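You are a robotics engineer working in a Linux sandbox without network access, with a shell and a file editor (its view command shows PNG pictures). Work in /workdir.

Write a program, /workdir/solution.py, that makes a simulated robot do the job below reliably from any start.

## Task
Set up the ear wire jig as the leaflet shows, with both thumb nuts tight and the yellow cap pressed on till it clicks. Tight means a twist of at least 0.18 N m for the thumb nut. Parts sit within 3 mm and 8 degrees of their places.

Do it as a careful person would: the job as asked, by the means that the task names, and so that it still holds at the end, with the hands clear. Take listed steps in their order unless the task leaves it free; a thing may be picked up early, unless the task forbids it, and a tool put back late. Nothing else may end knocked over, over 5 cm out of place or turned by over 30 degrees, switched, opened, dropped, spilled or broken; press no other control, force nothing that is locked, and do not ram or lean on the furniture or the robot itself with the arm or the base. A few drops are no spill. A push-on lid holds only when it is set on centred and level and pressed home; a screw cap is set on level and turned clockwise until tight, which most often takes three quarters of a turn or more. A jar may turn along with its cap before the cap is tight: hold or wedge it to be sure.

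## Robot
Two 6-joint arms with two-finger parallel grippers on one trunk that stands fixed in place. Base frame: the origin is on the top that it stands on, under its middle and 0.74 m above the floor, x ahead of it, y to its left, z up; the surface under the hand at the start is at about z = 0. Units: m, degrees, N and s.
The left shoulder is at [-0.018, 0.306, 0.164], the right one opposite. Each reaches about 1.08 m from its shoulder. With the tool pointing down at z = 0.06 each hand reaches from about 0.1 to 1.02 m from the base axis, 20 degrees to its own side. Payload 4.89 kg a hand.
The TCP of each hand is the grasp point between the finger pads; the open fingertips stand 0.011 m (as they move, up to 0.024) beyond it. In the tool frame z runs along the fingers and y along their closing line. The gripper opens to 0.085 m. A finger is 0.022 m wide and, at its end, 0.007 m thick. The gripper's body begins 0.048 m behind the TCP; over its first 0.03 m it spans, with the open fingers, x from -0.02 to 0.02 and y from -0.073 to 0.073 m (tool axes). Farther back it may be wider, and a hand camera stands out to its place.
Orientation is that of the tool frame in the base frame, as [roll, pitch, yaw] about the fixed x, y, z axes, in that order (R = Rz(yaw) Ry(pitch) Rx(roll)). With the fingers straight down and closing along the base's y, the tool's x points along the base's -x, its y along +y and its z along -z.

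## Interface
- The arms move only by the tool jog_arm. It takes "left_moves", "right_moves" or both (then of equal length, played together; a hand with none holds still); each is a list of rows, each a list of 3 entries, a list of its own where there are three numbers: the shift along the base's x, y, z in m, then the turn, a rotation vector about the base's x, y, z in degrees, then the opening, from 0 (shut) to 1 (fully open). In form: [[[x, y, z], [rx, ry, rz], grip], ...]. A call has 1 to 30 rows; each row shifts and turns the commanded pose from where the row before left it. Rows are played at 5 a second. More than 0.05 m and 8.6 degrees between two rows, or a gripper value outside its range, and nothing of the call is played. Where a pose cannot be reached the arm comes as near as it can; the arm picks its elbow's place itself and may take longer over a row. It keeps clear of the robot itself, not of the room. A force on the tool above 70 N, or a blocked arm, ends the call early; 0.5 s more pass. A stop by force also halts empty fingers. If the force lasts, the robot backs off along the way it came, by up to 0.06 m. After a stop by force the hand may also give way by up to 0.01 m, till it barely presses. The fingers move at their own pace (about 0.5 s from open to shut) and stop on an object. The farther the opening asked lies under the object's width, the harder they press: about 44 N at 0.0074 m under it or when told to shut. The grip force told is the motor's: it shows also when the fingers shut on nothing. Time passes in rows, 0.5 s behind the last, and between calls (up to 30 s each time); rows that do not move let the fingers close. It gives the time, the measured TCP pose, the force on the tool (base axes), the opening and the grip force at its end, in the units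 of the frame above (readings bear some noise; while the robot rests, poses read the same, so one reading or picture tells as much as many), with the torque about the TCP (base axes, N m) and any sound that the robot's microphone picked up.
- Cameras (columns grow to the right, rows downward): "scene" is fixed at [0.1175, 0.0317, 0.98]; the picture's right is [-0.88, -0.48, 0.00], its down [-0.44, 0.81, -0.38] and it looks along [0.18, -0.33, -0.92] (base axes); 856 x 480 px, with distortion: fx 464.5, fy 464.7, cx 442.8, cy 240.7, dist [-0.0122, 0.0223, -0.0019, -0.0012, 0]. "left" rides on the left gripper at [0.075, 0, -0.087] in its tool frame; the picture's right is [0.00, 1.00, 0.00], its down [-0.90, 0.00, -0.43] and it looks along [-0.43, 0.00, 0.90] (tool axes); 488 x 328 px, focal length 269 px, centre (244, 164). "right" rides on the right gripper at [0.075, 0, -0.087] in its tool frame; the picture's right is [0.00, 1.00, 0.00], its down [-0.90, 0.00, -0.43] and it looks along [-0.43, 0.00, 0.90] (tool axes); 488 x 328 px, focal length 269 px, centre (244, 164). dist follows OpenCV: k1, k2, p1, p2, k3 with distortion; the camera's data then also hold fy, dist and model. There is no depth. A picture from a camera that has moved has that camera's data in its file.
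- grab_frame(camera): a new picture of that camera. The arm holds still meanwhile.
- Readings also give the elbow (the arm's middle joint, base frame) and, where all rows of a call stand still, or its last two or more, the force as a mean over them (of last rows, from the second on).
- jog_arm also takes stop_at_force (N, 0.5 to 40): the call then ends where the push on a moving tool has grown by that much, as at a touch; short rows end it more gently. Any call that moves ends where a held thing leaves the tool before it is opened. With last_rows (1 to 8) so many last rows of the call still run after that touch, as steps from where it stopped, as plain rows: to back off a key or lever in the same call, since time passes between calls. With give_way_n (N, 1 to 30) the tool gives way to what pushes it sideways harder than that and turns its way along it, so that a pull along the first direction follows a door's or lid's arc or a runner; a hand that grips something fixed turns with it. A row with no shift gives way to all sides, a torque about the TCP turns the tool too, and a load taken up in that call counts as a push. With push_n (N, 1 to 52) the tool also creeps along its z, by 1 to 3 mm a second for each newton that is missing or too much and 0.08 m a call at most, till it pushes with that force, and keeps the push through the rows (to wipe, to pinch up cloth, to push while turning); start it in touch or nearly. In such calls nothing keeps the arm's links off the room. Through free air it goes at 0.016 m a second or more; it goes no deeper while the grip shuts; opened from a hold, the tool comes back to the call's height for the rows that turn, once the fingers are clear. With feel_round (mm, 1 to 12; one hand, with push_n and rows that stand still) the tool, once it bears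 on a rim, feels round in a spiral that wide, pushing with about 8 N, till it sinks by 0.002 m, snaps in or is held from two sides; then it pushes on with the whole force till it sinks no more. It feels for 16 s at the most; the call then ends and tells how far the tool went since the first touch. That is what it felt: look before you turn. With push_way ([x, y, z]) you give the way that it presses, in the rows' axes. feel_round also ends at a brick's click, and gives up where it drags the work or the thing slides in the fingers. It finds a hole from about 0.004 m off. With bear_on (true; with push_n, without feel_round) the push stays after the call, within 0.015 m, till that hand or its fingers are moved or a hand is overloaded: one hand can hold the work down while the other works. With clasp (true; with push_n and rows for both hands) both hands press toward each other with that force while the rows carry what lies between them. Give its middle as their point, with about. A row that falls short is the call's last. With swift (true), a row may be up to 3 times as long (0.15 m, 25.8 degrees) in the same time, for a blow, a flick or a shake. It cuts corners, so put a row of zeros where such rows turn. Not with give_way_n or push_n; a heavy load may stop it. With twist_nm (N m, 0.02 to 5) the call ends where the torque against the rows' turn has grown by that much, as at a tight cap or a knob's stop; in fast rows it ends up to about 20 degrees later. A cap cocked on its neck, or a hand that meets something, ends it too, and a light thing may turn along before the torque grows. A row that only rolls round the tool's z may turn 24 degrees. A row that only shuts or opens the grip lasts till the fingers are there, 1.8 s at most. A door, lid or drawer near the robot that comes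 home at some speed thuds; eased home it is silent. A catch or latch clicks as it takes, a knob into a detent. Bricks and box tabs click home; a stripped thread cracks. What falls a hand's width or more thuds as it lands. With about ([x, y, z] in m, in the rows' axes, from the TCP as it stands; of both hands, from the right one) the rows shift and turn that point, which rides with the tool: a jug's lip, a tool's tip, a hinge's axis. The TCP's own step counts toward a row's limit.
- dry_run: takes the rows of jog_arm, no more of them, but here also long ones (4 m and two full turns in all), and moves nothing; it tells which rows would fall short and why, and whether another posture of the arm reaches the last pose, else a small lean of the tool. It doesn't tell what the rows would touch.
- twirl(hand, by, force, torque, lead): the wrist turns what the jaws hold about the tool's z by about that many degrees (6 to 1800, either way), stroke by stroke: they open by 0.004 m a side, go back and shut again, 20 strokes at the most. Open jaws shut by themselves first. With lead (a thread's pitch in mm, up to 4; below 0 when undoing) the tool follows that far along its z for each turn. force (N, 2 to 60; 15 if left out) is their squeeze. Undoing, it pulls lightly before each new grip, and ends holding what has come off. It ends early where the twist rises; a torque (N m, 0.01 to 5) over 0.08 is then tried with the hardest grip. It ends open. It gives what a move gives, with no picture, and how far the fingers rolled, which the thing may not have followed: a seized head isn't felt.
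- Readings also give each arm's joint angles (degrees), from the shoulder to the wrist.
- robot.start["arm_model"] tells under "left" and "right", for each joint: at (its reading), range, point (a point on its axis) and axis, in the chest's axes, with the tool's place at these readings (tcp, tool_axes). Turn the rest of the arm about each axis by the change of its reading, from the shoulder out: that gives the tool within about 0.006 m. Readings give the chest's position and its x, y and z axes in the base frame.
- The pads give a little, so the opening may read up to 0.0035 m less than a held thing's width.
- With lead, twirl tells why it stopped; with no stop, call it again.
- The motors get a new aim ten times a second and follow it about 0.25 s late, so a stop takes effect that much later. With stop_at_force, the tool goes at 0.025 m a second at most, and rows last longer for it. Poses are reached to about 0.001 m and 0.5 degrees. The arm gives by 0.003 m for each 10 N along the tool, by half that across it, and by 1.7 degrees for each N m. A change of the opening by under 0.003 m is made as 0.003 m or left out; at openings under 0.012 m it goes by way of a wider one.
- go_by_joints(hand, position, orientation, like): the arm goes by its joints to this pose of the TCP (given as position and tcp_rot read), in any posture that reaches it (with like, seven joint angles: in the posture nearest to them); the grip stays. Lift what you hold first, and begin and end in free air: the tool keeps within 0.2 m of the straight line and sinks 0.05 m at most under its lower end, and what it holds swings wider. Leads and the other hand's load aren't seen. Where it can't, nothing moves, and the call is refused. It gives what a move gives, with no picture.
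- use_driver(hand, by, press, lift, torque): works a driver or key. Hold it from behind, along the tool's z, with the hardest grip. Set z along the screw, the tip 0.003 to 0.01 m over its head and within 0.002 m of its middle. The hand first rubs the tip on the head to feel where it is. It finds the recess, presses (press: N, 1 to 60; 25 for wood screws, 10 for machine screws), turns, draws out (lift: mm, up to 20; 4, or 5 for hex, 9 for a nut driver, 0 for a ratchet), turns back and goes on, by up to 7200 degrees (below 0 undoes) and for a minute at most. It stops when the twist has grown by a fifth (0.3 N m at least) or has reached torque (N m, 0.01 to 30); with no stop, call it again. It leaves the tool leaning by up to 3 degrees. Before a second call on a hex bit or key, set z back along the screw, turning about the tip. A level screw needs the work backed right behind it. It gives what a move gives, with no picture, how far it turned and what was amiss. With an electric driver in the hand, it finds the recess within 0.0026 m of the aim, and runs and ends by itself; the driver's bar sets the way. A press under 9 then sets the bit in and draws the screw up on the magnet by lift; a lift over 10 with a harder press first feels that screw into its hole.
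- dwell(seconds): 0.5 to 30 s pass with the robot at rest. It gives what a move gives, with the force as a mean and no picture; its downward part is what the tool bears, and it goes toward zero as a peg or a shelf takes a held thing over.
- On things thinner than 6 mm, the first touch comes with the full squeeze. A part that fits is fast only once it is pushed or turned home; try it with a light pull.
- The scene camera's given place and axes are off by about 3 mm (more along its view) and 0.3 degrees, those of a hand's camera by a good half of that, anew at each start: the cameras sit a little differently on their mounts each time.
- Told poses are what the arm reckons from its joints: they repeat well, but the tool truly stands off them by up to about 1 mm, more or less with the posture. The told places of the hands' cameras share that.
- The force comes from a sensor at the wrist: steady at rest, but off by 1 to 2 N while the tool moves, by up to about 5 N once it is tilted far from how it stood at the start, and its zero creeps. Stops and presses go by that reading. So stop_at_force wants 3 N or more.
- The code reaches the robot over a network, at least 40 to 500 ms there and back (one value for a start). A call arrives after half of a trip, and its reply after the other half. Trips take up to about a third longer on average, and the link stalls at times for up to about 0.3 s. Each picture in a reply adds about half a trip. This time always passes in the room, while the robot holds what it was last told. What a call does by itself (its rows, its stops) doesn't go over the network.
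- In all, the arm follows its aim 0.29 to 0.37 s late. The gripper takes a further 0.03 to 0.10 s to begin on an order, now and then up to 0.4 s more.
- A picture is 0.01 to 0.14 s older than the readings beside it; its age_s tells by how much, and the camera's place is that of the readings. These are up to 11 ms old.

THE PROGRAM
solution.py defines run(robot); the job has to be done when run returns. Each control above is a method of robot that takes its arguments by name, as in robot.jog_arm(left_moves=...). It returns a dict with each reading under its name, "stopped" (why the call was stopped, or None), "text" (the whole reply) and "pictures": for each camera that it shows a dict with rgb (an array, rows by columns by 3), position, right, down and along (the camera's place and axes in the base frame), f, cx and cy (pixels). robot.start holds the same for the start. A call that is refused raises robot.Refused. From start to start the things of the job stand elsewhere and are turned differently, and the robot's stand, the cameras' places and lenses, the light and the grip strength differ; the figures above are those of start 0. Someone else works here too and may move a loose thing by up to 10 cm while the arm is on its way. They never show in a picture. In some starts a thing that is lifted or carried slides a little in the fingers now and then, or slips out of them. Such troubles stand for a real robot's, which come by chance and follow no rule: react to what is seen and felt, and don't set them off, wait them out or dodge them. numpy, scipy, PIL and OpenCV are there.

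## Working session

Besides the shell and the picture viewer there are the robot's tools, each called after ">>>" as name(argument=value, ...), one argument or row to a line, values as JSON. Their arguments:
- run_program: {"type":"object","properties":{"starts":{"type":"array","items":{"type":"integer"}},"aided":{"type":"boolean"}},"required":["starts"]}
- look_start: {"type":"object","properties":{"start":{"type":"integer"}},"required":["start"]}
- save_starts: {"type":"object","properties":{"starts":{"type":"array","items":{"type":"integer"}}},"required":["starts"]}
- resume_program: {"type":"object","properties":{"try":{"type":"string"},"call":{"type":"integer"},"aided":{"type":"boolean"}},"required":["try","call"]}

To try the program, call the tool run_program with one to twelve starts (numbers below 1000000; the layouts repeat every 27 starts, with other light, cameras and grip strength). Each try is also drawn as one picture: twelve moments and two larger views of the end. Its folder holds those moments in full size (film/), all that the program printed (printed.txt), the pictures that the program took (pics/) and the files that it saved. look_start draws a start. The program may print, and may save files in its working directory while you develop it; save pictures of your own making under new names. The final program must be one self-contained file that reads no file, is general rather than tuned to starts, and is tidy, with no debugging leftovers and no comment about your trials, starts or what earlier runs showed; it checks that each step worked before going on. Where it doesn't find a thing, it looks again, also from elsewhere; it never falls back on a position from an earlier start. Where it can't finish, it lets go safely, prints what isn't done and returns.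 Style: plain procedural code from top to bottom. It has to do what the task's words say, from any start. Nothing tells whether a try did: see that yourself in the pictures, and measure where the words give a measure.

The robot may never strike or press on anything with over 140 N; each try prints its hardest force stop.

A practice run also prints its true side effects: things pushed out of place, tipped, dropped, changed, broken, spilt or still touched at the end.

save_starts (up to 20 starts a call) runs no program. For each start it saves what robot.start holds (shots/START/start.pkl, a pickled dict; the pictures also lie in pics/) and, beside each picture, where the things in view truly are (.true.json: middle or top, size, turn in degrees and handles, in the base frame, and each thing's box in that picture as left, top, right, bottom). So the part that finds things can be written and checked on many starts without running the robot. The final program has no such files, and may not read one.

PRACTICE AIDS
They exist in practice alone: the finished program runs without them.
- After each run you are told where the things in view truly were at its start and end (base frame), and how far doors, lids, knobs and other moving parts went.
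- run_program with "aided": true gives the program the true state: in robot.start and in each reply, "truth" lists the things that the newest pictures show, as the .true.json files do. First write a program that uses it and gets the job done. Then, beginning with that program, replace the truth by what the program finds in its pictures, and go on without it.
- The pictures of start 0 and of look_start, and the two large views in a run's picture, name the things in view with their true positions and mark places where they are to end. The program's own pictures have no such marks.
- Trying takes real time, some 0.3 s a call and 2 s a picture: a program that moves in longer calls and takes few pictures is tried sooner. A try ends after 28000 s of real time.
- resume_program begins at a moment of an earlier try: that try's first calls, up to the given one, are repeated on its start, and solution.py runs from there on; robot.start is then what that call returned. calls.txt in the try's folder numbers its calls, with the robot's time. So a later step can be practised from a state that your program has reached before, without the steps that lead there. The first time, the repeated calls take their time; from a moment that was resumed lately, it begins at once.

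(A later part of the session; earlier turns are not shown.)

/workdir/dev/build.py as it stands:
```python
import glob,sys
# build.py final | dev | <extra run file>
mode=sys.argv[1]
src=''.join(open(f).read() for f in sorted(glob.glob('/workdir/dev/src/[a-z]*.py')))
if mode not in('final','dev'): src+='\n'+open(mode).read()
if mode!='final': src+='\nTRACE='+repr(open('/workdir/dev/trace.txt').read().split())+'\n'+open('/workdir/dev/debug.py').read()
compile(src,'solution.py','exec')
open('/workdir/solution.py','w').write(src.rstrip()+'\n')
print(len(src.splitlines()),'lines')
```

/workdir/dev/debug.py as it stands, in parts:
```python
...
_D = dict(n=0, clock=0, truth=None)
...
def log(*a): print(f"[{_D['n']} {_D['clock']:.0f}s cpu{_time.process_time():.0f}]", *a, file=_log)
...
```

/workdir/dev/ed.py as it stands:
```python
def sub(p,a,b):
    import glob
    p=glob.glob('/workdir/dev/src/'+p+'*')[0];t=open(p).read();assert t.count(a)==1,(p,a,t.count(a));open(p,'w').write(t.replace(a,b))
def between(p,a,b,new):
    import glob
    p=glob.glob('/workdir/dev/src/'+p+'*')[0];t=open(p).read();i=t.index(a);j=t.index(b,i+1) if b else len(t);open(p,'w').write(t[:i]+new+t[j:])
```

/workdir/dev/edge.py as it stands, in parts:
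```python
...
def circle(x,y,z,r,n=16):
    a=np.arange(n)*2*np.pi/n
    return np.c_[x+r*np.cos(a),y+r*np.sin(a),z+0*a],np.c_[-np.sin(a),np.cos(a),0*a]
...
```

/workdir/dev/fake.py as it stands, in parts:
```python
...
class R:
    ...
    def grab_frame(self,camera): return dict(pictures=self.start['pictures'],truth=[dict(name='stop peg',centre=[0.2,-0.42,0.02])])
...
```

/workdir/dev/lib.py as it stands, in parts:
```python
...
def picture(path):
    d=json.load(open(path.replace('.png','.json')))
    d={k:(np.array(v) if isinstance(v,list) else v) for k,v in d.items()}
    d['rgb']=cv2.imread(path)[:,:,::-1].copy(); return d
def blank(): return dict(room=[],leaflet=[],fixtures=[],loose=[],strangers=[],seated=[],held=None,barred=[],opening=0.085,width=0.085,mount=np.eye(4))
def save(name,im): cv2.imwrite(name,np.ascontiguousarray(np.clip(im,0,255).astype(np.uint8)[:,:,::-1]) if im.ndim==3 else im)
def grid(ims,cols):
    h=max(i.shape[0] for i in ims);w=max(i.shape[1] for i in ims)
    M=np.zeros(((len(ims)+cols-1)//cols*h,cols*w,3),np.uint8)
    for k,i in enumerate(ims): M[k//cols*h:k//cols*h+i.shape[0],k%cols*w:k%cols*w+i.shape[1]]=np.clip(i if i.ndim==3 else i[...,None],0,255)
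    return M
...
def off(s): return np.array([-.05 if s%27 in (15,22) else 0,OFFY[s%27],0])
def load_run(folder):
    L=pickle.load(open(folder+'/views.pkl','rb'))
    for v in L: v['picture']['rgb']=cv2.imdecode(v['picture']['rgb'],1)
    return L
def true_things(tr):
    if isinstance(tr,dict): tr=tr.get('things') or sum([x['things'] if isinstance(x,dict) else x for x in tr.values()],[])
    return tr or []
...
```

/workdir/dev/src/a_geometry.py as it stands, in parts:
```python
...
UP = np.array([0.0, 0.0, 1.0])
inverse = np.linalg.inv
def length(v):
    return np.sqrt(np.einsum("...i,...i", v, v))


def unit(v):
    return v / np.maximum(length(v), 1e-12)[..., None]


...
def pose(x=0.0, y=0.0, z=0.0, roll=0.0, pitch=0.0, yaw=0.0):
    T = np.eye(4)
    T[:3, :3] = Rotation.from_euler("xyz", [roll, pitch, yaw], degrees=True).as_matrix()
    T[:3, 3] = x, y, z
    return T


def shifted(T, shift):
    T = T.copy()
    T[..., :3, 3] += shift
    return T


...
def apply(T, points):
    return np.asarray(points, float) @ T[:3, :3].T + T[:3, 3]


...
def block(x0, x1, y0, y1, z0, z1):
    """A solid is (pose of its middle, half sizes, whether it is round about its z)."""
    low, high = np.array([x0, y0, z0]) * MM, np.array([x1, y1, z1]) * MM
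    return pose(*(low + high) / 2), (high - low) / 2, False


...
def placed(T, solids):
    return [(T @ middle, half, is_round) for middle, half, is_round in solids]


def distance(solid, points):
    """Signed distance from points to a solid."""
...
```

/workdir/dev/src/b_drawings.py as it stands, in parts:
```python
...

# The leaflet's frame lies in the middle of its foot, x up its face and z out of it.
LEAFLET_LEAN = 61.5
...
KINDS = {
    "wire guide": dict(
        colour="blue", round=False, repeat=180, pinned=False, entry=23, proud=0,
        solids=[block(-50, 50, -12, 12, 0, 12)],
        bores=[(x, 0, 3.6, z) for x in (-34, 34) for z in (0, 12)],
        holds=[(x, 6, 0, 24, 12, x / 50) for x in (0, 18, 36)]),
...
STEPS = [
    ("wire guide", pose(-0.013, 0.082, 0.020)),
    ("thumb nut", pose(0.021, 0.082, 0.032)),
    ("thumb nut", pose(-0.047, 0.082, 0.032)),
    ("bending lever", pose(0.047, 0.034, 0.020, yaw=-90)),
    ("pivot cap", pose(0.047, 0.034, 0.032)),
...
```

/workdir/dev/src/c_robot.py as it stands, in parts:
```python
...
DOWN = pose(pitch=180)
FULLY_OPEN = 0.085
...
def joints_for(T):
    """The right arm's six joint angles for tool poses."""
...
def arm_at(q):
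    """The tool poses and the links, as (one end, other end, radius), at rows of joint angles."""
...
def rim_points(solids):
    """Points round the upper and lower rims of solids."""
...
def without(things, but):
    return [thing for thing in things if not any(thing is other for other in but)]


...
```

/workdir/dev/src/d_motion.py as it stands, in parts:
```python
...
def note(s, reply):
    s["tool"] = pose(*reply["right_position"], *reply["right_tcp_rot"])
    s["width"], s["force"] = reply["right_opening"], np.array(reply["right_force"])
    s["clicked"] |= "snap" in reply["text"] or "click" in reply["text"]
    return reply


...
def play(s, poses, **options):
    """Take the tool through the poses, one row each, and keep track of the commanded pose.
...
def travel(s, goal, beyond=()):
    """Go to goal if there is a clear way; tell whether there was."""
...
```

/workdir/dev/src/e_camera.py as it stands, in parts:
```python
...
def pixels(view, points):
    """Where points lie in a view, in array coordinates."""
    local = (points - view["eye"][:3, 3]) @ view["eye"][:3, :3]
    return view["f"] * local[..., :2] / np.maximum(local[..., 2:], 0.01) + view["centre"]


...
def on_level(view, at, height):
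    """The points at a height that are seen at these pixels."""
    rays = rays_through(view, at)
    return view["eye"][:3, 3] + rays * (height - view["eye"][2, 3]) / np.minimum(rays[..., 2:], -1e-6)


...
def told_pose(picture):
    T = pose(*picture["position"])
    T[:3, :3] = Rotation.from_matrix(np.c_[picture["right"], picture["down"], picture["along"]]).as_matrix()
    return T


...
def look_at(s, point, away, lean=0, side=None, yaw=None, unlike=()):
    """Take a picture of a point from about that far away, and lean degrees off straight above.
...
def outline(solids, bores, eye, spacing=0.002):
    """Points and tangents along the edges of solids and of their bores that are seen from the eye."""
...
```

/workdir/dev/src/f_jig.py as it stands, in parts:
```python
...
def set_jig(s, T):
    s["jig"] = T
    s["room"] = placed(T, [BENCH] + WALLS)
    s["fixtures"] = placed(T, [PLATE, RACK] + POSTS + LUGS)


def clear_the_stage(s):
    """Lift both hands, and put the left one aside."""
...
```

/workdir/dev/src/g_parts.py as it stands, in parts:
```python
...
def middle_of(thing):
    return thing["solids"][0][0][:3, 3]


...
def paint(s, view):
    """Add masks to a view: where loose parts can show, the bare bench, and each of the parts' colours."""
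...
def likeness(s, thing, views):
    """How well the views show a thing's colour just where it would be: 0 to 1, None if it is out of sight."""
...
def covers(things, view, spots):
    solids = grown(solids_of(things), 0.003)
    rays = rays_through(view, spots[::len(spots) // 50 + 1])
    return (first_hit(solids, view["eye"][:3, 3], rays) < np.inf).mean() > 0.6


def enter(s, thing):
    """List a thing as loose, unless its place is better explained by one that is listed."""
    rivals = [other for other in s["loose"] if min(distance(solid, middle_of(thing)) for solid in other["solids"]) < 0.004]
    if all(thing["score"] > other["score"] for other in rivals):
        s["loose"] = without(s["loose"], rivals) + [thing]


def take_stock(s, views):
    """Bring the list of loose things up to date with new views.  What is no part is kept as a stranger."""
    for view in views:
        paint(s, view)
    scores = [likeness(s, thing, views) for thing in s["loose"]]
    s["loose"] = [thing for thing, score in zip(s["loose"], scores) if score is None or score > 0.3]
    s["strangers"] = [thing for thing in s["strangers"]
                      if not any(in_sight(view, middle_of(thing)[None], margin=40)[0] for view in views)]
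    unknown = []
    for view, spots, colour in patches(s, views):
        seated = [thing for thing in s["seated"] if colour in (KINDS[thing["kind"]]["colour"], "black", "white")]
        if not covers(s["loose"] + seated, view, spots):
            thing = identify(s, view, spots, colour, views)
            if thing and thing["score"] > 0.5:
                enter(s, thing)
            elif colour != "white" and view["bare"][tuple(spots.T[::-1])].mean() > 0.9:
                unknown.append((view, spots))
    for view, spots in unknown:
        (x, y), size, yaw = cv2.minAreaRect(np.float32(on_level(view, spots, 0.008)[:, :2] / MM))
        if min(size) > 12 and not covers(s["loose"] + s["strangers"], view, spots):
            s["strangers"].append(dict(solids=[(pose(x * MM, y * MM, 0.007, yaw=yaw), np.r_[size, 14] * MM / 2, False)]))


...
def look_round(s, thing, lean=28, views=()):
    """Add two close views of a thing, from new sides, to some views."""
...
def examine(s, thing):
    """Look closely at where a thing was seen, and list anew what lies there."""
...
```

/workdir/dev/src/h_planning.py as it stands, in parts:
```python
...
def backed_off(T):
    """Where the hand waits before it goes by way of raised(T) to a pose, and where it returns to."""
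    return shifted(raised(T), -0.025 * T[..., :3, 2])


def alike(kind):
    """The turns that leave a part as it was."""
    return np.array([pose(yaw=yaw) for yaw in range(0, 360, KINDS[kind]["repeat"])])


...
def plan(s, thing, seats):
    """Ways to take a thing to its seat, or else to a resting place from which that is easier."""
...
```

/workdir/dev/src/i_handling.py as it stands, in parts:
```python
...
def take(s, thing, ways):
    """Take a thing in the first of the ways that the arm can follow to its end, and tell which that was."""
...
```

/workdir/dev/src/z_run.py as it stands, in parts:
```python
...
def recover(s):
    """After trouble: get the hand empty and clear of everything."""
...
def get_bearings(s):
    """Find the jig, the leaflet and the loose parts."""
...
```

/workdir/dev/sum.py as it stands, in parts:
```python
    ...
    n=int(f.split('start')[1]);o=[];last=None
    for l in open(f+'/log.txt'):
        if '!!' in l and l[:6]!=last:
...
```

>>> run_program(
  starts=[116],
  aided=true,
)

```text
start 116: the program ran to its end; ended at 16 s after 10 calls; force stops 0; side effects: none; picture: runs/018_start116/film.png
truly, at the start (base frame, m): large former middle [0.458, -0.609, 0.017], turned -26.0 degrees; small former middle [0.201, -0.645, 0.017], turned -35.0 degrees; stop peg middle [0.202, -0.311, 0.017], turned -139.0 degrees; stop peg middle [0.451, -0.457, 0.017], turned -153.0 degrees; stop peg middle [0.413, -0.75, 0.017], turned 43.0 degrees; wire guide middle [0.27, -0.072, 0.006], turned -88.0 degrees; bending lever middle [0.472, -0.119, 0.013], turned 46.0 degrees; nylon roller middle [0.234, -0.263, 0.007], turned -21.0 degrees; thumb nut middle [0.069, -0.181, 0.008], turned 160.0 degrees; thumb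 nut middle [0.363, -0.117, 0.008], turned 164.0 degrees; pivot cap middle [0.305, -0.146, 0.008], turned -138.0 degrees; ladybird head middle [0.427, 0.025, 0.006], turned -90.0 degrees; right wing case middle [0.312, 0.037, 0.006], turned -90.0 degrees; ladybird eye middle [0.491, 0.006, 0.007], turned 90.0 degrees; ladybird eye middle [0.491, 0.056, 0.007], turned 90.0 degrees; ladybird collar middle [0.426, 0.13, 0.006], turned -90.0 degrees
truly, at the end (base frame, m): large former middle [0.458, -0.609, 0.017], turned -26.0 degrees; stop peg middle [0.202, -0.311, 0.017], turned -139.0 degrees; stop peg middle [0.451, -0.457, 0.017], turned -153.0 degrees; wire guide middle [0.27, -0.072, 0.006], turned -88.0 degrees; bending lever middle [0.472, -0.119, 0.013], turned 46.0 degrees; nylon roller middle [0.234, -0.263, 0.007], turned -21.0 degrees; thumb nut middle [0.069, -0.181, 0.008], turned 160.0 degrees; thumb nut middle [0.363, -0.117, 0.008], turned 164.0 degrees; pivot cap middle [0.305, -0.146, 0.008], turned -138.0 degrees; leaflet middle [0.63, 0.33, 0.133], turned -90.0 degrees; leaflet middle [0.606, -0.477, 0.133], turned -88.0 degrees; leaf plaque middle [0.373, 0.33, 0.018], turned -90.0 degrees
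it found no way there; nothing moved
```

```bash
cd /workdir && cat > /tmp/a.py <<'E'
exec(open('/workdir/dev/lib.py').read())
L=load_run('/workdir/runs/018_start116') 
ims=[]
s=blank();set_jig(s,pose(.3307,-.3798))
T=pose(0.2333,-0.613,0.2438,-176.4,-26.9,97.8)
for f in sorted(glob.glob('/workdir/runs/018_start116/pics/*_right.png'))[1:]:
    p=picture(f); v=dict(eye=told_pose(p),f=p['f'],centre=np.array([p['cx'],p['cy']])); im=p['rgb'].copy(); print(p['position'])
    for i,(a,b,r) in enumerate(arm_at(joints_for(T))[1]):
        if i in (3,4):
            for q in pixels(v,np.linspace(a,b,20)): cv2.circle(im,tuple(int(x) for x in q),1,(255,0,0),-1)
    P,_=outline(s['room'][3:],[],v['eye'][:3,3],0.02)
    for q in pixels(v,P):
        if abs(q).max()<2000: cv2.circle(im,tuple(int(x) for x in q),1,(0,255,0),-1)
    ims.append(im)
save('/tmp/a.png',cv2.resize(grid(ims,2),None,fx=1.4,fy=1.4))
E
python /tmp/a.py
```

```text
[ 0.5528 -0.3522  0.5907]
[ 0.5506 -0.4121  0.5952]
```

View /tmp/a.png

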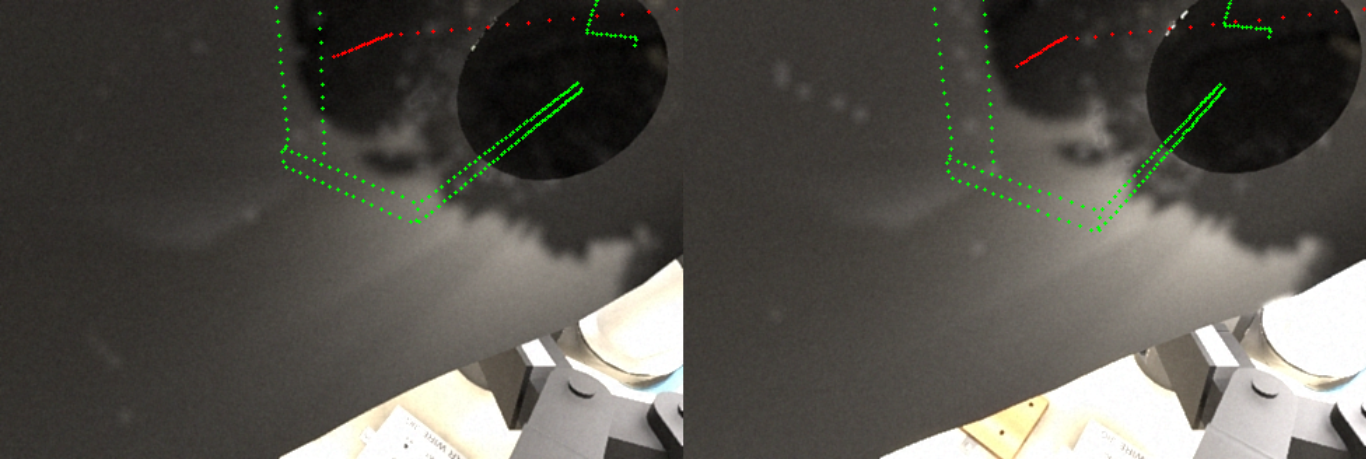

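```bash
cd /workdir && cat > dev/window.py <<'E'
def run(robot):
    s = dict(robot=robot, room=[], leaflet=[], fixtures=[], loose=[], strangers=[], seated=[], barred=[],
             held=None, clicked=False, opening=FULLY_OPEN, mount=np.eye(4), turns=itertools.count())
    note(s, robot.start)
    s["aim"], s["camera"] = s["tool"], inverse(s["tool"]) @ told_pose(robot.start["pictures"]["right"])
    clear_the_stage(s)
    travel(s, pose(0.62,-0.25,0.42)@DOWN)
    for p,tgt in (((0.25,0.0,0.55),(0.1,-0.75,0.8)),((0.16,-0.22,0.62),(0.08,-0.75,0.7)),((0.18,-0.3,0.78),(0.08,-0.75,0.65))):
        z=unit(np.array(tgt)-p); x=unit(UP-z*z[2]); T=pose(*p); T[:3,:3]=np.c_[x,np.cross(z,x),z]
        try:
            r=robot.go_by_joints(hand='left',position=list(p),orientation=Rotation.from_matrix(T[:3,:3]).as_euler('xyz',degrees=True).tolist())
            print(r['stopped'])
            robot.grab_frame(camera='left')
        except robot.Refused as e: print(e)
E
python dev/build.py dev/window.py
```

```text
1610 lines
```

>>> run_program(
  starts=[116],
  aided=true,
)

```text
start 116: the program ran to its end; ended at 17 s after 9 calls; force stops 0; side effects: none; picture: runs/019_start116/film.png
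truly, at the start (base frame, m): large former middle [0.458, -0.609, 0.017], turned -26.0 degrees; small former middle [0.201, -0.645, 0.017], turned -35.0 degrees; stop peg middle [0.202, -0.311, 0.017], turned -139.0 degrees; stop peg middle [0.451, -0.457, 0.017], turned -153.0 degrees; stop peg middle [0.413, -0.75, 0.017], turned 43.0 degrees; wire guide middle [0.27, -0.072, 0.006], turned -88.0 degrees; bending lever middle [0.472, -0.119, 0.013], turned 46.0 degrees; nylon roller middle [0.234, -0.263, 0.007], turned -21.0 degrees; thumb nut middle [0.069, -0.181, 0.008], turned 160.0 degrees; thumb nut middle [0.363, -0.117, 0.008], turned 164.0 degrees; pivot cap middle [0.305, -0.146, 0.008], turned -138.0 degrees; ladybird head middle [0.427, 0.025, 0.006], turned -90.0 degrees; right wing case middle [0.312, 0.037, 0.006], turned -90.0 degrees; ladybird eye middle [0.491, 0.006, 0.007], turned 90.0 degrees; ladybird eye middle [0.491, 0.056, 0.007], turned 90.0 degrees; ladybird collar middle [0.426, 0.13, 0.006], turned -90.0 degrees
truly, at the end (base frame, m): large former middle [0.458, -0.609, 0.017], turned -26.0 degrees; stop peg middle [0.202, -0.311, 0.017], turned -139.0 degrees; stop peg middle [0.451, -0.457, 0.017], turned -153.0 degrees; stop peg middle [0.413, -0.75, 0.017], turned 43.0 degrees; wire guide middle [0.27, -0.072, 0.006], turned -88.0 degrees; bending lever middle [0.472, -0.119, 0.013], turned 46.0 degrees; nylon roller middle [0.234, -0.263, 0.007], turned -21.0 degrees; thumb nut middle [0.069, -0.181, 0.008], turned 160.0 degrees; thumb nut middle [0.363, -0.117, 0.008], turned 164.0 degrees; pivot cap middle [0.305, -0.146, 0.008], turned -138.0 degrees; leaflet middle [0.606, -0.477, 0.133], turned -88.0 degrees
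it found no way there; nothing moved
it found no way there; nothing moved
None
```

```bash
cd /workdir && sed -i 's/018_/019_/g; s/_right.png/_left.png/; s/grid(ims,2),None,fx=1.4,fy=1.4/grid(ims,3),None,fx=1,fy=1/' /tmp/a.py && python /tmp/a.py
```

```text
[ 0.1934 -0.2383  0.876 ]
```

View /tmp/a.png

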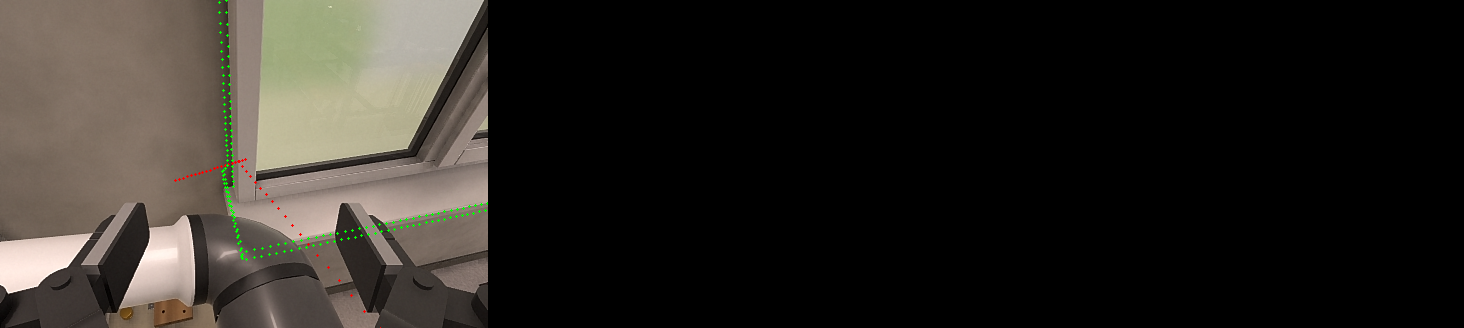

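```bash
cd /workdir && cat > /tmp/a.py <<'E'
exec(open('/workdir/dev/lib.py').read())
f=sorted(glob.glob('/workdir/runs/019_start116/pics/*_left.png'))[1]
p=picture(f); v=dict(eye=told_pose(p),f=p['f'],centre=np.array([p['cx'],p['cy']])-.5)
J=pose(.3307,-.3798)
for px in ((238,200),(236,202),(254,200),(340,188),(226,168)): print(px,apply(inverse(J),on_level(v,px,.291)))
im=cv2.resize(p['rgb'][60:280,190:400],None,fx=4,fy=4,interpolation=cv2.INTER_CUBIC)
P,_=outline(placed(J,[block(-1000,-225,-425,-345,291,1000),block(-1000,-208,-425,-197,253,291)]),[],v['eye'][:3,3],0.02)
for q in (pixels(v,P)+.5-[190,60])*4:
    if abs(q).max()<2000: cv2.circle(im,tuple(int(x) for x in q),1,(0,255,0),-1)
save('/tmp/a.png',im)
E
python /tmp/a.py
```

```text
(238, 200) [-0.2308 -0.3582  0.291 ]
(236, 202) [-0.2238 -0.3521  0.291 ]
(254, 200) [-0.2754 -0.3484  0.291 ]
(340, 188) [-0.5377 -0.3389  0.291 ]
(226, 168) [-0.22   -0.4997  0.291 ]
```

View /tmp/a.png

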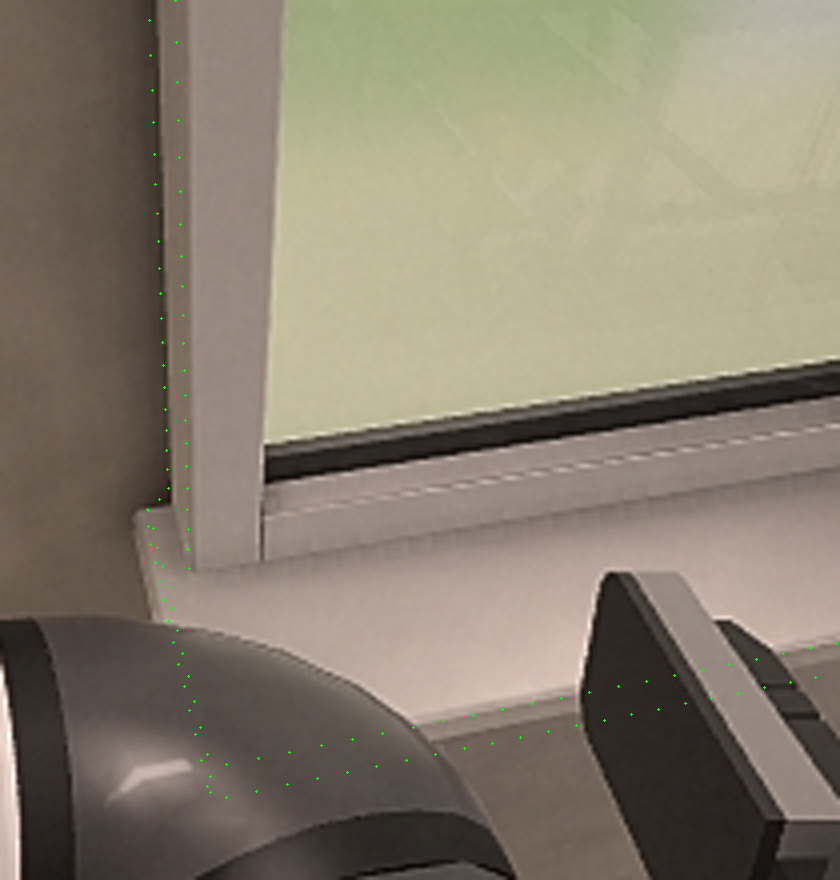

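```bash
cd /workdir && cat > /tmp/a.py <<'E'
exec(open('/workdir/dev/lib.py').read())
ims=[]
for f in sorted(glob.glob('/workdir/runs/01[67]_start*/pics/000_scene.png')):
    n=int(f.split('start')[1].split('/')[0]); p=picture(f); J=pose(*(np.array([.3303,-.280,0])+off(n)))
    E=told_pose(p)
    K=np.array([[p['f'],0,p['cx']-.5],[0,p.get('fy',p['f']),p['cy']-.5],[0,0,1]])
    pr=lambda P: cv2.projectPoints(apply(inverse(E),P),np.zeros(3),np.zeros(3),K,np.array(p['dist'],float))[0][:,0]
    P,_=outline(placed(J,[block(-1000,-208,-425,-197,253,291)]),[],E[:3,3],0.012)
    c=pr(apply(J,[[-.208,-.26,.27]]))[0].round()-45
    im=cv2.warpAffine(p['rgb'],np.array([[3,0,-3*c[0]+1],[0,3,-3*c[1]+1]]),(270,270),flags=cv2.INTER_CUBIC)
    for q in (pr(P)-c)*3+1:
        if abs(q).max()<2000: cv2.circle(im,tuple(int(round(x)) for x in q),1,(0,255,0),-1)
    ims.append(im)
save('/tmp/a.png',grid(ims[:15],5))
E
python /tmp/a.py
```

```text
(no output)
```

View /tmp/a.png

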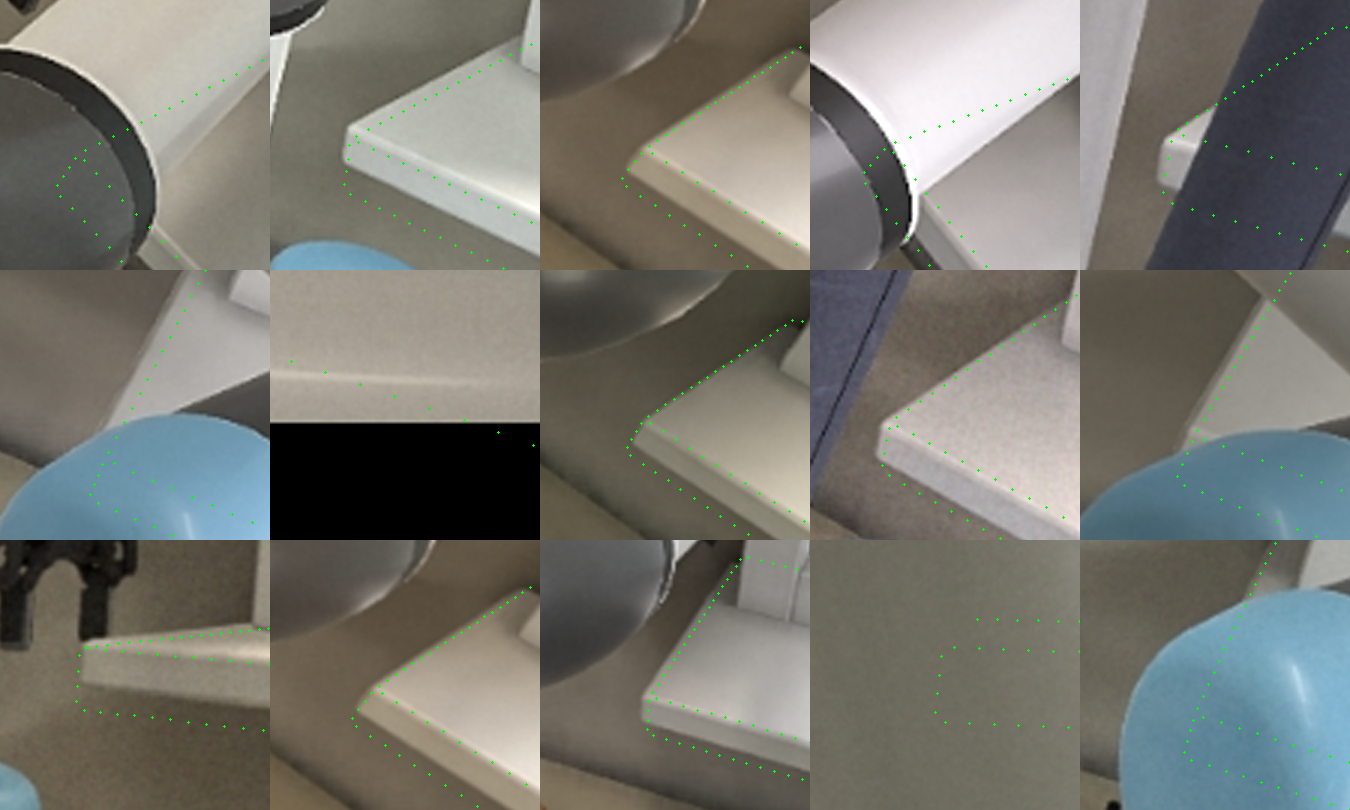

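```bash
cd /workdir
cat > /tmp/e.py <<'E'
exec(open('/workdir/dev/ed.py').read())
between('b_','WALLS =','# The leaflet','''# Two walls, the window's sill and frame, and the stand of the next work place.
WALLS = [block(-2000, 2000, -900, -425, -800, 2000), block(450, 900, -900, 2000, -800, 2000),
         block(-2000, -204, -500, -197, 256, 293), block(-2000, -225, -500, -340, 256, 2000),
         block(205, 450, 490, 930, 0, 275)]

''')
between('g_','def enter(','    s["strangers"] = [thing for thing in s["strangers"]','''def gap_between(thing, other):
    """The gap between two things, going by their rims and middles; below zero where they overlap."""
    return min(distance(solid, np.vstack([rim_points(b["solids"]), middle_of(b)])).min()
               for a, b in ((thing, other), (other, thing)) for solid in a["solids"])


def enter(s, thing):
    """List a thing as loose, unless its place is better explained by one that is listed."""
    rivals = [other for other in s["loose"] if gap_between(thing, other) < -0.0035]
    if all(thing["score"] > other["score"] for other in rivals):
        s["loose"] = without(s["loose"], rivals) + [thing]


def take_stock(s, views):
    """Bring the list of loose things up to date with new views.  What is no part is kept as a stranger."""
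    for view in views:
        paint(s, view)
    doubtful = []
    for thing in list(s["loose"]):
        score = likeness(s, thing, views)
        if score is not None and score < 0.65:
            doubtful.append(thing)
            thing["score"] = min(thing["score"], (thing["score"] + score) / 2)
            if score < 0.3:
                s["loose"] = without(s["loose"], [thing])
''')
sub('g_','if not covers(s["loose"] + seated, view, spots):','if not covers(without(s["loose"], doubtful) + seated, view, spots):')
E
python /tmp/e.py
cat > dev/drops.py <<'E'
def run(robot):
    s = dict(robot=robot, room=[], leaflet=[], fixtures=[], loose=[], strangers=[], seated=[], barred=[],
             held=None, clicked=False, opening=FULLY_OPEN, mount=np.eye(4), turns=itertools.count())
    note(s, robot.start)
    s["aim"], s["camera"] = s["tool"], inverse(s["tool"]) @ told_pose(robot.start["pictures"]["right"])
    rng = np.random.default_rng(int(robot.start["pictures"]["right"]["rgb"].sum()))
    get_bearings(s)
    order = [0, 3, 0, 3] + list(rng.permutation([1, 4, 5, 6, 7, 8, 1, 4, 7])) + [0, 3]
    for k in order:
        kind, seat = STEPS[k]
        try:
            things = [t for t in s["loose"] if t["kind"] == kind and length(middle_of(t) - s["jig"][:3, 3]) < 0.39]
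            if not things: continue
            t0 = max(things, key=score_of); examine(s, t0)
            things = [t for t in s["loose"] if t["kind"] == kind and length(middle_of(t) - middle_of(t0)) < 0.03 and t["score"] > 0.7]
            if not things: continue
            way = take(s, things[0], plan(s, things[0], s["jig"] @ seat @ alike(kind)))
            for _ in range(20):
                spot = apply(s["jig"], [rng.uniform(-.085, .085), rng.uniform(-.19, .135), 0])
                goal = backed_off(way["put"]); goal[:2, 3] = spot[:2]; goal[2, 3] = rng.uniform(.09, .12)
                if travel(s, goal): break
            step = np.r_[rng.normal(0, .006, 2), 0]
            s["opening"] = s["width"] + 0.012; s["held"] = None
            play(s, [shifted(s["aim"], step * i) for i in (1, 2, 3)])
            note(s, robot.dwell(seconds=3)); s["aim"] = s["tool"]
            views = [look_at(s, spot + [0, d, 0], 0.3) for d in (-0.1, 0.1)]
            tr = _D['truth']
            tr = (tr.get('things') or sum([x['things'] if isinstance(x, dict) else x for x in tr.values()], [])) if isinstance(tr, dict) else tr
            c = [np.array(t['centre']) for t in tr if t['name'] == kind]
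            c = min(c, key=lambda p: length(p - spot)) if c else spot
            r = 5 if KINDS[kind]["round"] else 50 if k == 0 else 80
            near = dict(solids=placed(pose(*c), [block(-r, r, -10, 10, -10, 10)]))
            close = look_round(s, near, views=look_round(s, near))
            log('DROP', kind.replace(' ', '_'), [v['n'] for v in views + close], c.tolist())
            take_stock(s, close)
            if not any(gap_between(t, near) < 0 for t in s["loose"]): s["strangers"].append(near)
        except (Trouble, robot.Refused) as why:
            log('trouble', why)
            with contextlib.suppress(Trouble): recover(s)
E
python dev/build.py dev/drops.py
```

```text
1649 lines
```

>>> run_program(
  starts=[122,124,125,126,129,132,133],
  aided=true,
)

```text
start 122: the program ran to its end; ended at 694 s after 369 calls; force stops 0; side effects: none; picture: runs/020_start122/film.png
truly, at the start (base frame, m): large former middle [0.464, -0.513, 0.017], turned -4.0 degrees; small former middle [0.257, -0.606, 0.017], turned -42.0 degrees; stop peg middle [0.126, -0.244, 0.017], turned 68.0 degrees; stop peg middle [0.224, -0.314, 0.017], turned 4.0 degrees; stop peg middle [0.489, -0.632, 0.017], turned -48.0 degrees; wire guide middle [0.073, 0.078, 0.006], turned -95.0 degrees; bending lever middle [0.393, -0.432, 0.013], turned 173.0 degrees; nylon roller middle [0.313, 0.054, 0.007], turned 76.0 degrees; thumb nut middle [0.221, -0.136, 0.008], turned 139.0 degrees; thumb nut middle [0.21, -0.215, 0.008], turned 88.0 degrees; pivot cap middle [0.232, 0.035, 0.008], turned 44.0 degrees; leaflet middle [0.605, -0.341, 0.133], turned -88.0 degrees; ladybird head middle [0.427, 0.125, 0.006], turned -90.0 degrees; ladybird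 eye middle [0.491, 0.106, 0.007], turned 90.0 degrees; right wing case middle [0.312, 0.137, 0.006], turned -90.0 degrees; ladybird eye middle [0.491, 0.156, 0.007], turned 90.0 degrees
truly, at the end (base frame, m): large former middle [0.296, 0.093, 0.017], turned 106.0 degrees; small former middle [0.309, -0.332, 0.047], turned 4.0 degrees; stop peg middle [0.126, -0.244, 0.017], turned 68.0 degrees; stop peg middle [0.262, -0.412, 0.017], turned -34.0 degrees; stop peg middle [0.489, -0.632, 0.017], turned -48.0 degrees; wire guide middle [0.073, 0.078, 0.006], turned -95.0 degrees; bending lever middle [0.316, -0.281, 0.033], turned -90.0 degrees; nylon roller middle [0.28, 0.112, 0.007], turned 131.0 degrees; thumb nut middle [0.276, -0.218, 0.028], turned 129.0 degrees; thumb nut middle [0.242, -0.208, 0.008], turned 82.0 degrees; pivot cap middle [0.376, -0.348, 0.029], turned -114.0 degrees; leaflet middle [0.605, -0.341, 0.133], turned -88.0 degrees; leaflet middle [0.63, 0.43, 0.133], turned -90.0 degrees; leaf plaque middle [0.373, 0.43, 0.018], turned -90.0 degrees; ladybird eye middle [0.491, 0.106, 0.007], turned 90.0 degrees; ladybird feeler middle [0.456, 0.602, 0.005], turned 0.0 degrees

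start 124: the program ran to its end; ended at 1089 s after 492 calls; force stops 0; side effects: none; picture: runs/020_start124/film.png
truly, at the start (base frame, m): large former middle [0.43, -0.339, 0.017], turned -92.0 degrees; small former middle [0.382, -0.427, 0.017], turned -177.0 degrees; stop peg middle [0.414, -0.605, 0.017], turned 102.0 degrees; stop peg middle [0.138, -0.288, 0.017], turned -61.0 degrees; stop peg middle [0.224, -0.412, 0.017], turned 79.0 degrees; wire guide middle [0.391, 0.031, 0.006], turned 175.0 degrees; bending lever middle [0.461, -0.289, 0.013], turned -90.0 degrees; nylon roller middle [0.294, -0.091, 0.007], turned -137.0 degrees; thumb nut middle [0.435, -0.109, 0.008], turned -134.0 degrees; thumb nut middle [0.214, -0.335, 0.008], turned -164.0 degrees; pivot cap middle [0.349, -0.086, 0.008], turned -134.0 degrees; ladybird eye middle [0.491, 0.106, 0.007], turned 90.0 degrees; ladybird head middle [0.427, 0.125, 0.006], turned -90.0 degrees; ladybird eye middle [0.491, 0.156, 0.007], turned 90.0 degrees; leaflet middle [0.595, -0.34, 0.133], turned -93.0 degrees; ladybird spot middle [0.491, 0.208, 0.007], turned 90.0 degrees
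truly, at the end (base frame, m): large former middle [0.205, -0.481, 0.017], turned 68.0 degrees; small former middle [0.291, -0.415, 0.011], turned -91.0 degrees; stop peg middle [0.442, -0.63, 0.007], turned 49.0 degrees; stop peg middle [0.278, -0.245, 0.037], turned 19.0 degrees; wire guide middle [0.305, -0.355, 0.026], turned 91.0 degrees; bending lever middle [0.411, -0.519, 0.014], turned -95.0 degrees; nylon roller middle [0.312, -0.284, 0.027], turned 161.0 degrees; thumb nut middle [0.435, -0.109, 0.008], turned -134.0 degrees; pivot cap middle [0.298, -0.239, 0.028], turned -162.0 degrees; leaflet middle [0.595, -0.34, 0.133], turned -93.0 degrees; leaflet middle [0.63, 0.43, 0.133], turned -90.0 degrees

start 125: the program ran to its end; ended at 1134 s after 539 calls; force stops 0; side effects: none; picture: runs/020_start125/film.png
truly, at the start (base frame, m): large former middle [0.455, -0.83, 0.017], turned -3.0 degrees; small former middle [0.493, -0.596, 0.017], turned -105.0 degrees; stop peg middle [0.482, -0.516, 0.017], turned -85.0 degrees; stop peg middle [0.218, -0.595, 0.017], turned 24.0 degrees; wire guide middle [0.433, -0.203, 0.006], turned 156.0 degrees; bending lever middle [0.443, -0.481, 0.013], turned -92.0 degrees; nylon roller middle [0.458, -0.317, 0.007], turned 112.0 degrees; thumb nut middle [0.396, -0.305, 0.008], turned -46.0 degrees; thumb nut middle [0.194, -0.53, 0.008], turned 152.0 degrees; pivot cap middle [0.136, -0.304, 0.008], turned -6.0 degrees; ladybird spot middle [0.491, 0.008, 0.007], turned 90.0 degrees; ladybird eye middle [0.491, -0.044, 0.007], turned 90.0 degrees; ladybird collar middle [0.426, 0.03, 0.006], turned -90.0 degrees; ladybird spot middle [0.491, 0.06, 0.007], turned 90.0 degrees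; ladybird head middle [0.427, -0.075, 0.006], turned -90.0 degrees; ladybird eye middle [0.491, -0.094, 0.007], turned 90.0 degrees
truly, at the end (base frame, m):

start 126: the program ran to its end; ended at 839 s after 404 calls; force stops 0; side effects: none; picture: runs/020_start126/film.png
truly, at the start (base frame, m): large former middle [0.452, -0.859, 0.017], turned -5.0 degrees; small former middle [0.121, -0.788, 0.017], turned 147.0 degrees; stop peg middle [0.347, -0.945, 0.017], turned -132.0 degrees; stop peg middle [0.206, -0.652, 0.017], turned -28.0 degrees; stop peg middle [0.217, -0.686, 0.017], turned 167.0 degrees; wire guide middle [0.227, -0.392, 0.006], turned 84.0 degrees; bending lever middle [0.427, -0.64, 0.013], turned -96.0 degrees; nylon roller middle [0.439, -0.508, 0.007], turned 30.0 degrees; thumb nut middle [0.191, -0.162, 0.008], turned 31.0 degrees; thumb nut middle [0.368, -0.391, 0.008], turned -66.0 degrees; pivot cap middle [0.247, -0.344, 0.008], turned -62.0 degrees; ladybird spot middle [0.491, -0.04, 0.007], turned 90.0 degrees; ladybird collar middle [0.427, -0.07, 0.006], turned -90.0 degrees; ladybird spot middle [0.491, -0.092, 0.007], turned 90.0 degrees; leaflet middle [0.63, 0.13, 0.133], turned -90.0 degrees; ladybird eye middle [0.491, -0.144, 0.007], turned 90.0 degrees
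truly, at the end (base frame, m): large former middle [0.267, -0.549, 0.037], turned 8.0 degrees; small former middle [0.246, -0.615, 0.011], turned -18.0 degrees; stop peg middle [0.329, -0.665, 0.027], turned 174.0 degrees; stop peg middle [0.206, -0.652, 0.017], turned -28.0 degrees; stop peg middle [0.217, -0.686, 0.017], turned 167.0 degrees; wire guide middle [0.215, -0.576, 0.016], turned 94.0 degrees; bending lever middle [0.309, -0.659, 0.033], turned -92.0 degrees; nylon roller middle [0.322, -0.721, 0.009], turned 8.0 degrees; thumb nut middle [0.191, -0.162, 0.008], turned 31.0 degrees; thumb nut middle [0.299, -0.704, 0.044], turned -79.0 degrees; pivot cap middle [0.309, -0.652, 0.04], turned -68.0 degrees; leaflet middle [0.603, -0.59, 0.133], turned -89.0 degrees

start 129: the program ran to its end; ended at 1046 s after 513 calls; force stops 0; side effects: none; picture: runs/020_start129/film.png
truly, at the start (base frame, m): large former middle [0.406, -0.776, 0.017], turned -40.0 degrees; small former middle [0.18, -0.808, 0.017], turned -111.0 degrees; stop peg middle [0.319, -0.629, 0.007], turned -40.0 degrees; stop peg middle [0.456, -0.598, 0.017], turned 16.0 degrees; wire guide middle [0.375, -0.167, 0.006], turned -176.0 degrees; bending lever middle [0.415, -0.641, 0.014], turned -93.0 degrees; nylon roller middle [0.495, -0.295, 0.007], turned -98.0 degrees; thumb nut middle [0.057, -0.167, 0.008], turned 41.0 degrees; pivot cap middle [0.279, -0.154, 0.008], turned 130.0 degrees; ladybird eye middle [0.491, -0.044, 0.007], turned 90.0 degrees; ladybird eye middle [0.491, -0.094, 0.007], turned 90.0 degrees; ladybird spot middle [0.491, 0.008, 0.007], turned 90.0 degrees; ladybird spot middle [0.491, 0.06, 0.007], turned 90.0 degrees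; ladybird head middle [0.427, -0.075, 0.006], turned -90.0 degrees; ladybird collar middle [0.426, 0.03, 0.006], turned -90.0 degrees; leaflet middle [0.63, 0.23, 0.133], turned -90.0 degrees
truly, at the end (base frame, m): large former middle [0.208, -0.414, 0.017], turned -118.0 degrees; small former middle [0.372, -0.387, 0.031], turned -78.0 degrees; stop peg middle [0.319, -0.629, 0.007], turned -40.0 degrees; stop peg middle [0.113, -0.553, 0.017], turned 96.0 degrees; stop peg middle [0.451, -0.427, 0.007], turned -104.0 degrees; wire guide middle [0.35, -0.477, 0.026], turned 112.0 degrees; bending lever middle [0.282, -0.582, 0.033], turned -84.0 degrees; nylon roller middle [0.495, -0.295, 0.007], turned -98.0 degrees; thumb nut middle [0.311, -0.465, 0.028], turned 50.0 degrees; pivot cap middle [0.302, -0.514, 0.03], turned -78.0 degrees; leaflet middle [0.628, -0.528, 0.133], turned -91.0 degrees; ladybird leg middle [0.444, 0.508, 0.005], turned 0.0 degrees; ladybird leg middle [0.444, 0.461, 0.005], turned 0.0 degrees; ladybird leg middle [0.334, 0.508, 0.005], turned 0.0 degrees; ladybird leg middle [0.334, 0.461, 0.005], turned 0.0 degrees; ladybird feeler middle [0.456, 0.402, 0.005], turned 0.0 degrees

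start 132: the program ran to its end; ended at 939 s after 500 calls; force stops 0; side effects: none; picture: runs/020_start132/film.png
truly, at the start (base frame, m): large former middle [0.477, -0.417, 0.017], turned -162.0 degrees; small former middle [0.506, -0.646, 0.017], turned -152.0 degrees; stop peg middle [0.489, -0.275, 0.017], turned -109.0 degrees; wire guide middle [0.524, -0.03, 0.006], turned -152.0 degrees; bending lever middle [0.335, -0.141, 0.013], turned 180.0 degrees; nylon roller middle [0.222, -0.015, 0.007], turned 161.0 degrees; thumb nut middle [0.426, -0.35, 0.008], turned -178.0 degrees; thumb nut middle [0.177, -0.276, 0.008], turned -12.0 degrees; pivot cap middle [0.198, -0.124, 0.008], turned 61.0 degrees; leaflet middle [0.624, -0.315, 0.133], turned -92.0 degrees; ladybird head middle [0.427, 0.125, 0.006], turned -90.0 degrees; ladybird eye middle [0.491, 0.106, 0.007], turned 90.0 degrees; right wing case middle [0.312, 0.137, 0.006], turned -90.0 degrees; ladybird eye middle [0.491, 0.156, 0.007], turned 90.0 degrees; ladybird spot middle [0.491, 0.208, 0.007], turned 90.0 degrees; ladybird collar middle [0.426, 0.23, 0.006], turned -90.0 degrees
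truly, at the end (base frame, m):

start 133: the program ran to its end; ended at 721 s after 344 calls; force stops 0; side effects: none; picture: runs/020_start133/film.png
truly, at the start (base frame, m): large former middle [0.238, -0.707, 0.017], turned -90.0 degrees; small former middle [0.24, -0.563, 0.017], turned 108.0 degrees; stop peg middle [0.473, -0.743, 0.017], turned 12.0 degrees; stop peg middle [0.243, -0.632, 0.017], turned -33.0 degrees; stop peg middle [0.474, -0.798, 0.017], turned 111.0 degrees; wire guide middle [0.147, -0.125, 0.006], turned 18.0 degrees; bending lever middle [0.435, -0.419, 0.013], turned 85.0 degrees; nylon roller middle [0.241, -0.353, 0.007], turned 124.0 degrees; thumb nut middle [0.267, -0.249, 0.008], turned 139.0 degrees; thumb nut middle [0.191, -0.505, 0.008], turned 124.0 degrees; pivot cap middle [0.188, -0.389, 0.008], turned 87.0 degrees; ladybird eye middle [0.491, -0.044, 0.007], turned 90.0 degrees; ladybird eye middle [0.491, -0.094, 0.007], turned 90.0 degrees; ladybird head middle [0.427, -0.075, 0.006], turned -90.0 degrees; ladybird spot middle [0.491, 0.008, 0.007], turned 90.0 degrees; ladybird collar middle [0.426, 0.03, 0.006], turned -90.0 degrees
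truly, at the end (base frame, m): small former middle [0.267, -0.602, 0.011], turned -118.0 degrees; stop peg middle [0.343, -0.531, 0.037], turned 23.0 degrees; wire guide middle [0.147, -0.125, 0.006], turned 18.0 degrees; bending lever middle [0.193, -0.316, 0.011], turned -123.0 degrees; nylon roller middle [0.138, -0.231, 0.007], turned 69.0 degrees; thumb nut middle [0.266, -0.247, 0.008], turned 135.0 degrees; thumb nut middle [0.194, -0.508, 0.008], turned -42.0 degrees; pivot cap middle [0.095, -0.328, 0.008], turned 88.0 degrees; right wing case middle [0.312, -0.063, 0.006], turned -90.0 degrees; ladybird head middle [0.427, -0.075, 0.006], turned -90.0 degrees; ladybird eye middle [0.491, -0.094, 0.007], turned 90.0 degrees; left wing case middle [0.312, 0.033, 0.006], turned -90.0 degrees; leaflet middle [0.617, -0.471, 0.133], turned -86.0 degrees; ladybird eye middle [0.491, -0.044, 0.007], turned 90.0 degrees; ladybird collar middle [0.426, 0.03, 0.006], turned -90.0 degrees; ladybird spot middle [0.491, 0.008, 0.007], turned 90.0 degrees
```

```bash
cd /workdir && grep -h 'trouble\|leant' runs/020*/log.txt | sed -E 's/^\[[^]]*\] //' | cut -c1-90| sort | uniq -c; cat > dev/mkdrops.py <<'E'
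exec(open('/workdir/dev/lib.py').read())
import re
D=[]
for f in sorted(glob.glob('/workdir/runs/020_*')):
    L={v['n']:v for v in load_run(f)}
    for l in open(f+'/log.txt'):
        m=re.search(r'DROP (\S+) (\[.*?\]) (\[.*\])',l)
        if m:
            kind=m[1].replace('_',' ');ns=eval(m[2]);c=np.array(eval(m[3]))
            tr=[t for t in true_things(L[ns[-1]]['truth']) if t['name']==kind and length(t['centre']-c)<.05]
            if not tr: print('lost',f[-3:],kind); continue
            t=min(tr,key=lambda t:length(t['centre']-c))
            D.append(dict(run=f[-3:],kind=kind,true=t,views=[L[n] for n in ns],moved=length(t['centre']-c)))
pickle.dump(D,open('/workdir/dev/drops.pkl','wb'))
for k in KINDS: print(k,[(i,d['true']['tilt'],int(d['true']['foot_top_z'][0]*1000))+(('moved',) if d['moved']>.002 else ()) for i,d in enumerate(D) if d['kind']==k])
E
python dev/mkdrops.py
```

```text
      1    jog_arm 17  [0.2925, -0.3621, 0.1083] [180.0, 0.4, -157.4] F [0.3, -0.2, -0.7] M [0.02,
      1    jog_arm 25  [0.2896, -0.4217, 0.1228] [-179.9, 0.8, -163.3] F [-0.5, 0.3, -0.7] M [-0.0
      1    jog_arm 3  [0.2585, -0.3607, 0.0968] [179.8, -0.3, 89.8] F [-0.2, 0.7, -0.8] M [-0.08, 
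      1 trouble stopped in row 6 (right hand): the held thing left the tool; the commanded pose is
      3 trouble the arm touched something
      1 trouble the fingers did not close on the wire guide
      2 trouble the fingers met something on the way to the bending lever
      2 trouble the pivot cap cannot be got at
      2 trouble the thumb nut cannot be got at
      1 trouble the wire guide did not come along
lost 124 wire guide
lost 124 stop peg
lost 124 pivot cap
lost 124 small former
lost 124 nylon roller
lost 124 large former
lost 124 large former
lost 125 thumb nut
lost 129 bending lever
lost 129 pivot cap
lost 129 large former
lost 129 pivot cap
lost 129 small former
lost 129 stop peg
lost 129 thumb nut
lost 129 thumb nut
lost 129 large former
lost 132 bending lever
lost 132 thumb nut
lost 132 large former
lost 132 stop peg
lost 132 large former
lost 132 thumb nut
lost 132 wire guide
wire guide [(8, 0, 20), (10, 180, 20), (20, 12, 0), (29, 0, 0), (30, 0, 20), (31, 180, 20), (32, 0, 0), (34, 180, 0)]
thumb nut [(5, 0, 20), (6, 0, 0), (14, 0, 0), (28, 0, 36), (40, 0, 20), (41, 0, 0)]
bending lever [(0, 0, 0), (1, 0, 20), (9, 0, 0), (11, 8, 0), (12, 90, -3), (21, 0, 20), (33, 0, 0), (35, 90, -3)]
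pivot cap [(3, 135, 13), (16, 90, 16), (17, 161, 15), (22, 0, 32)]
nylon roller [(15, 180, 0), (25, 90, -4)]
small former [(2, 90, 32), (26, 90, -3), (36, 90, -2)]
large former [(7, 90, -7), (13, 0, 0), (18, 90, 13), (24, 0, 20), (27, 0, 20), (37, 180, 0), (38, 90, -7)]
stop peg [(4, 0, 0), (19, 0, 20), (23, 90, 18), (39, 0, 20)]
```

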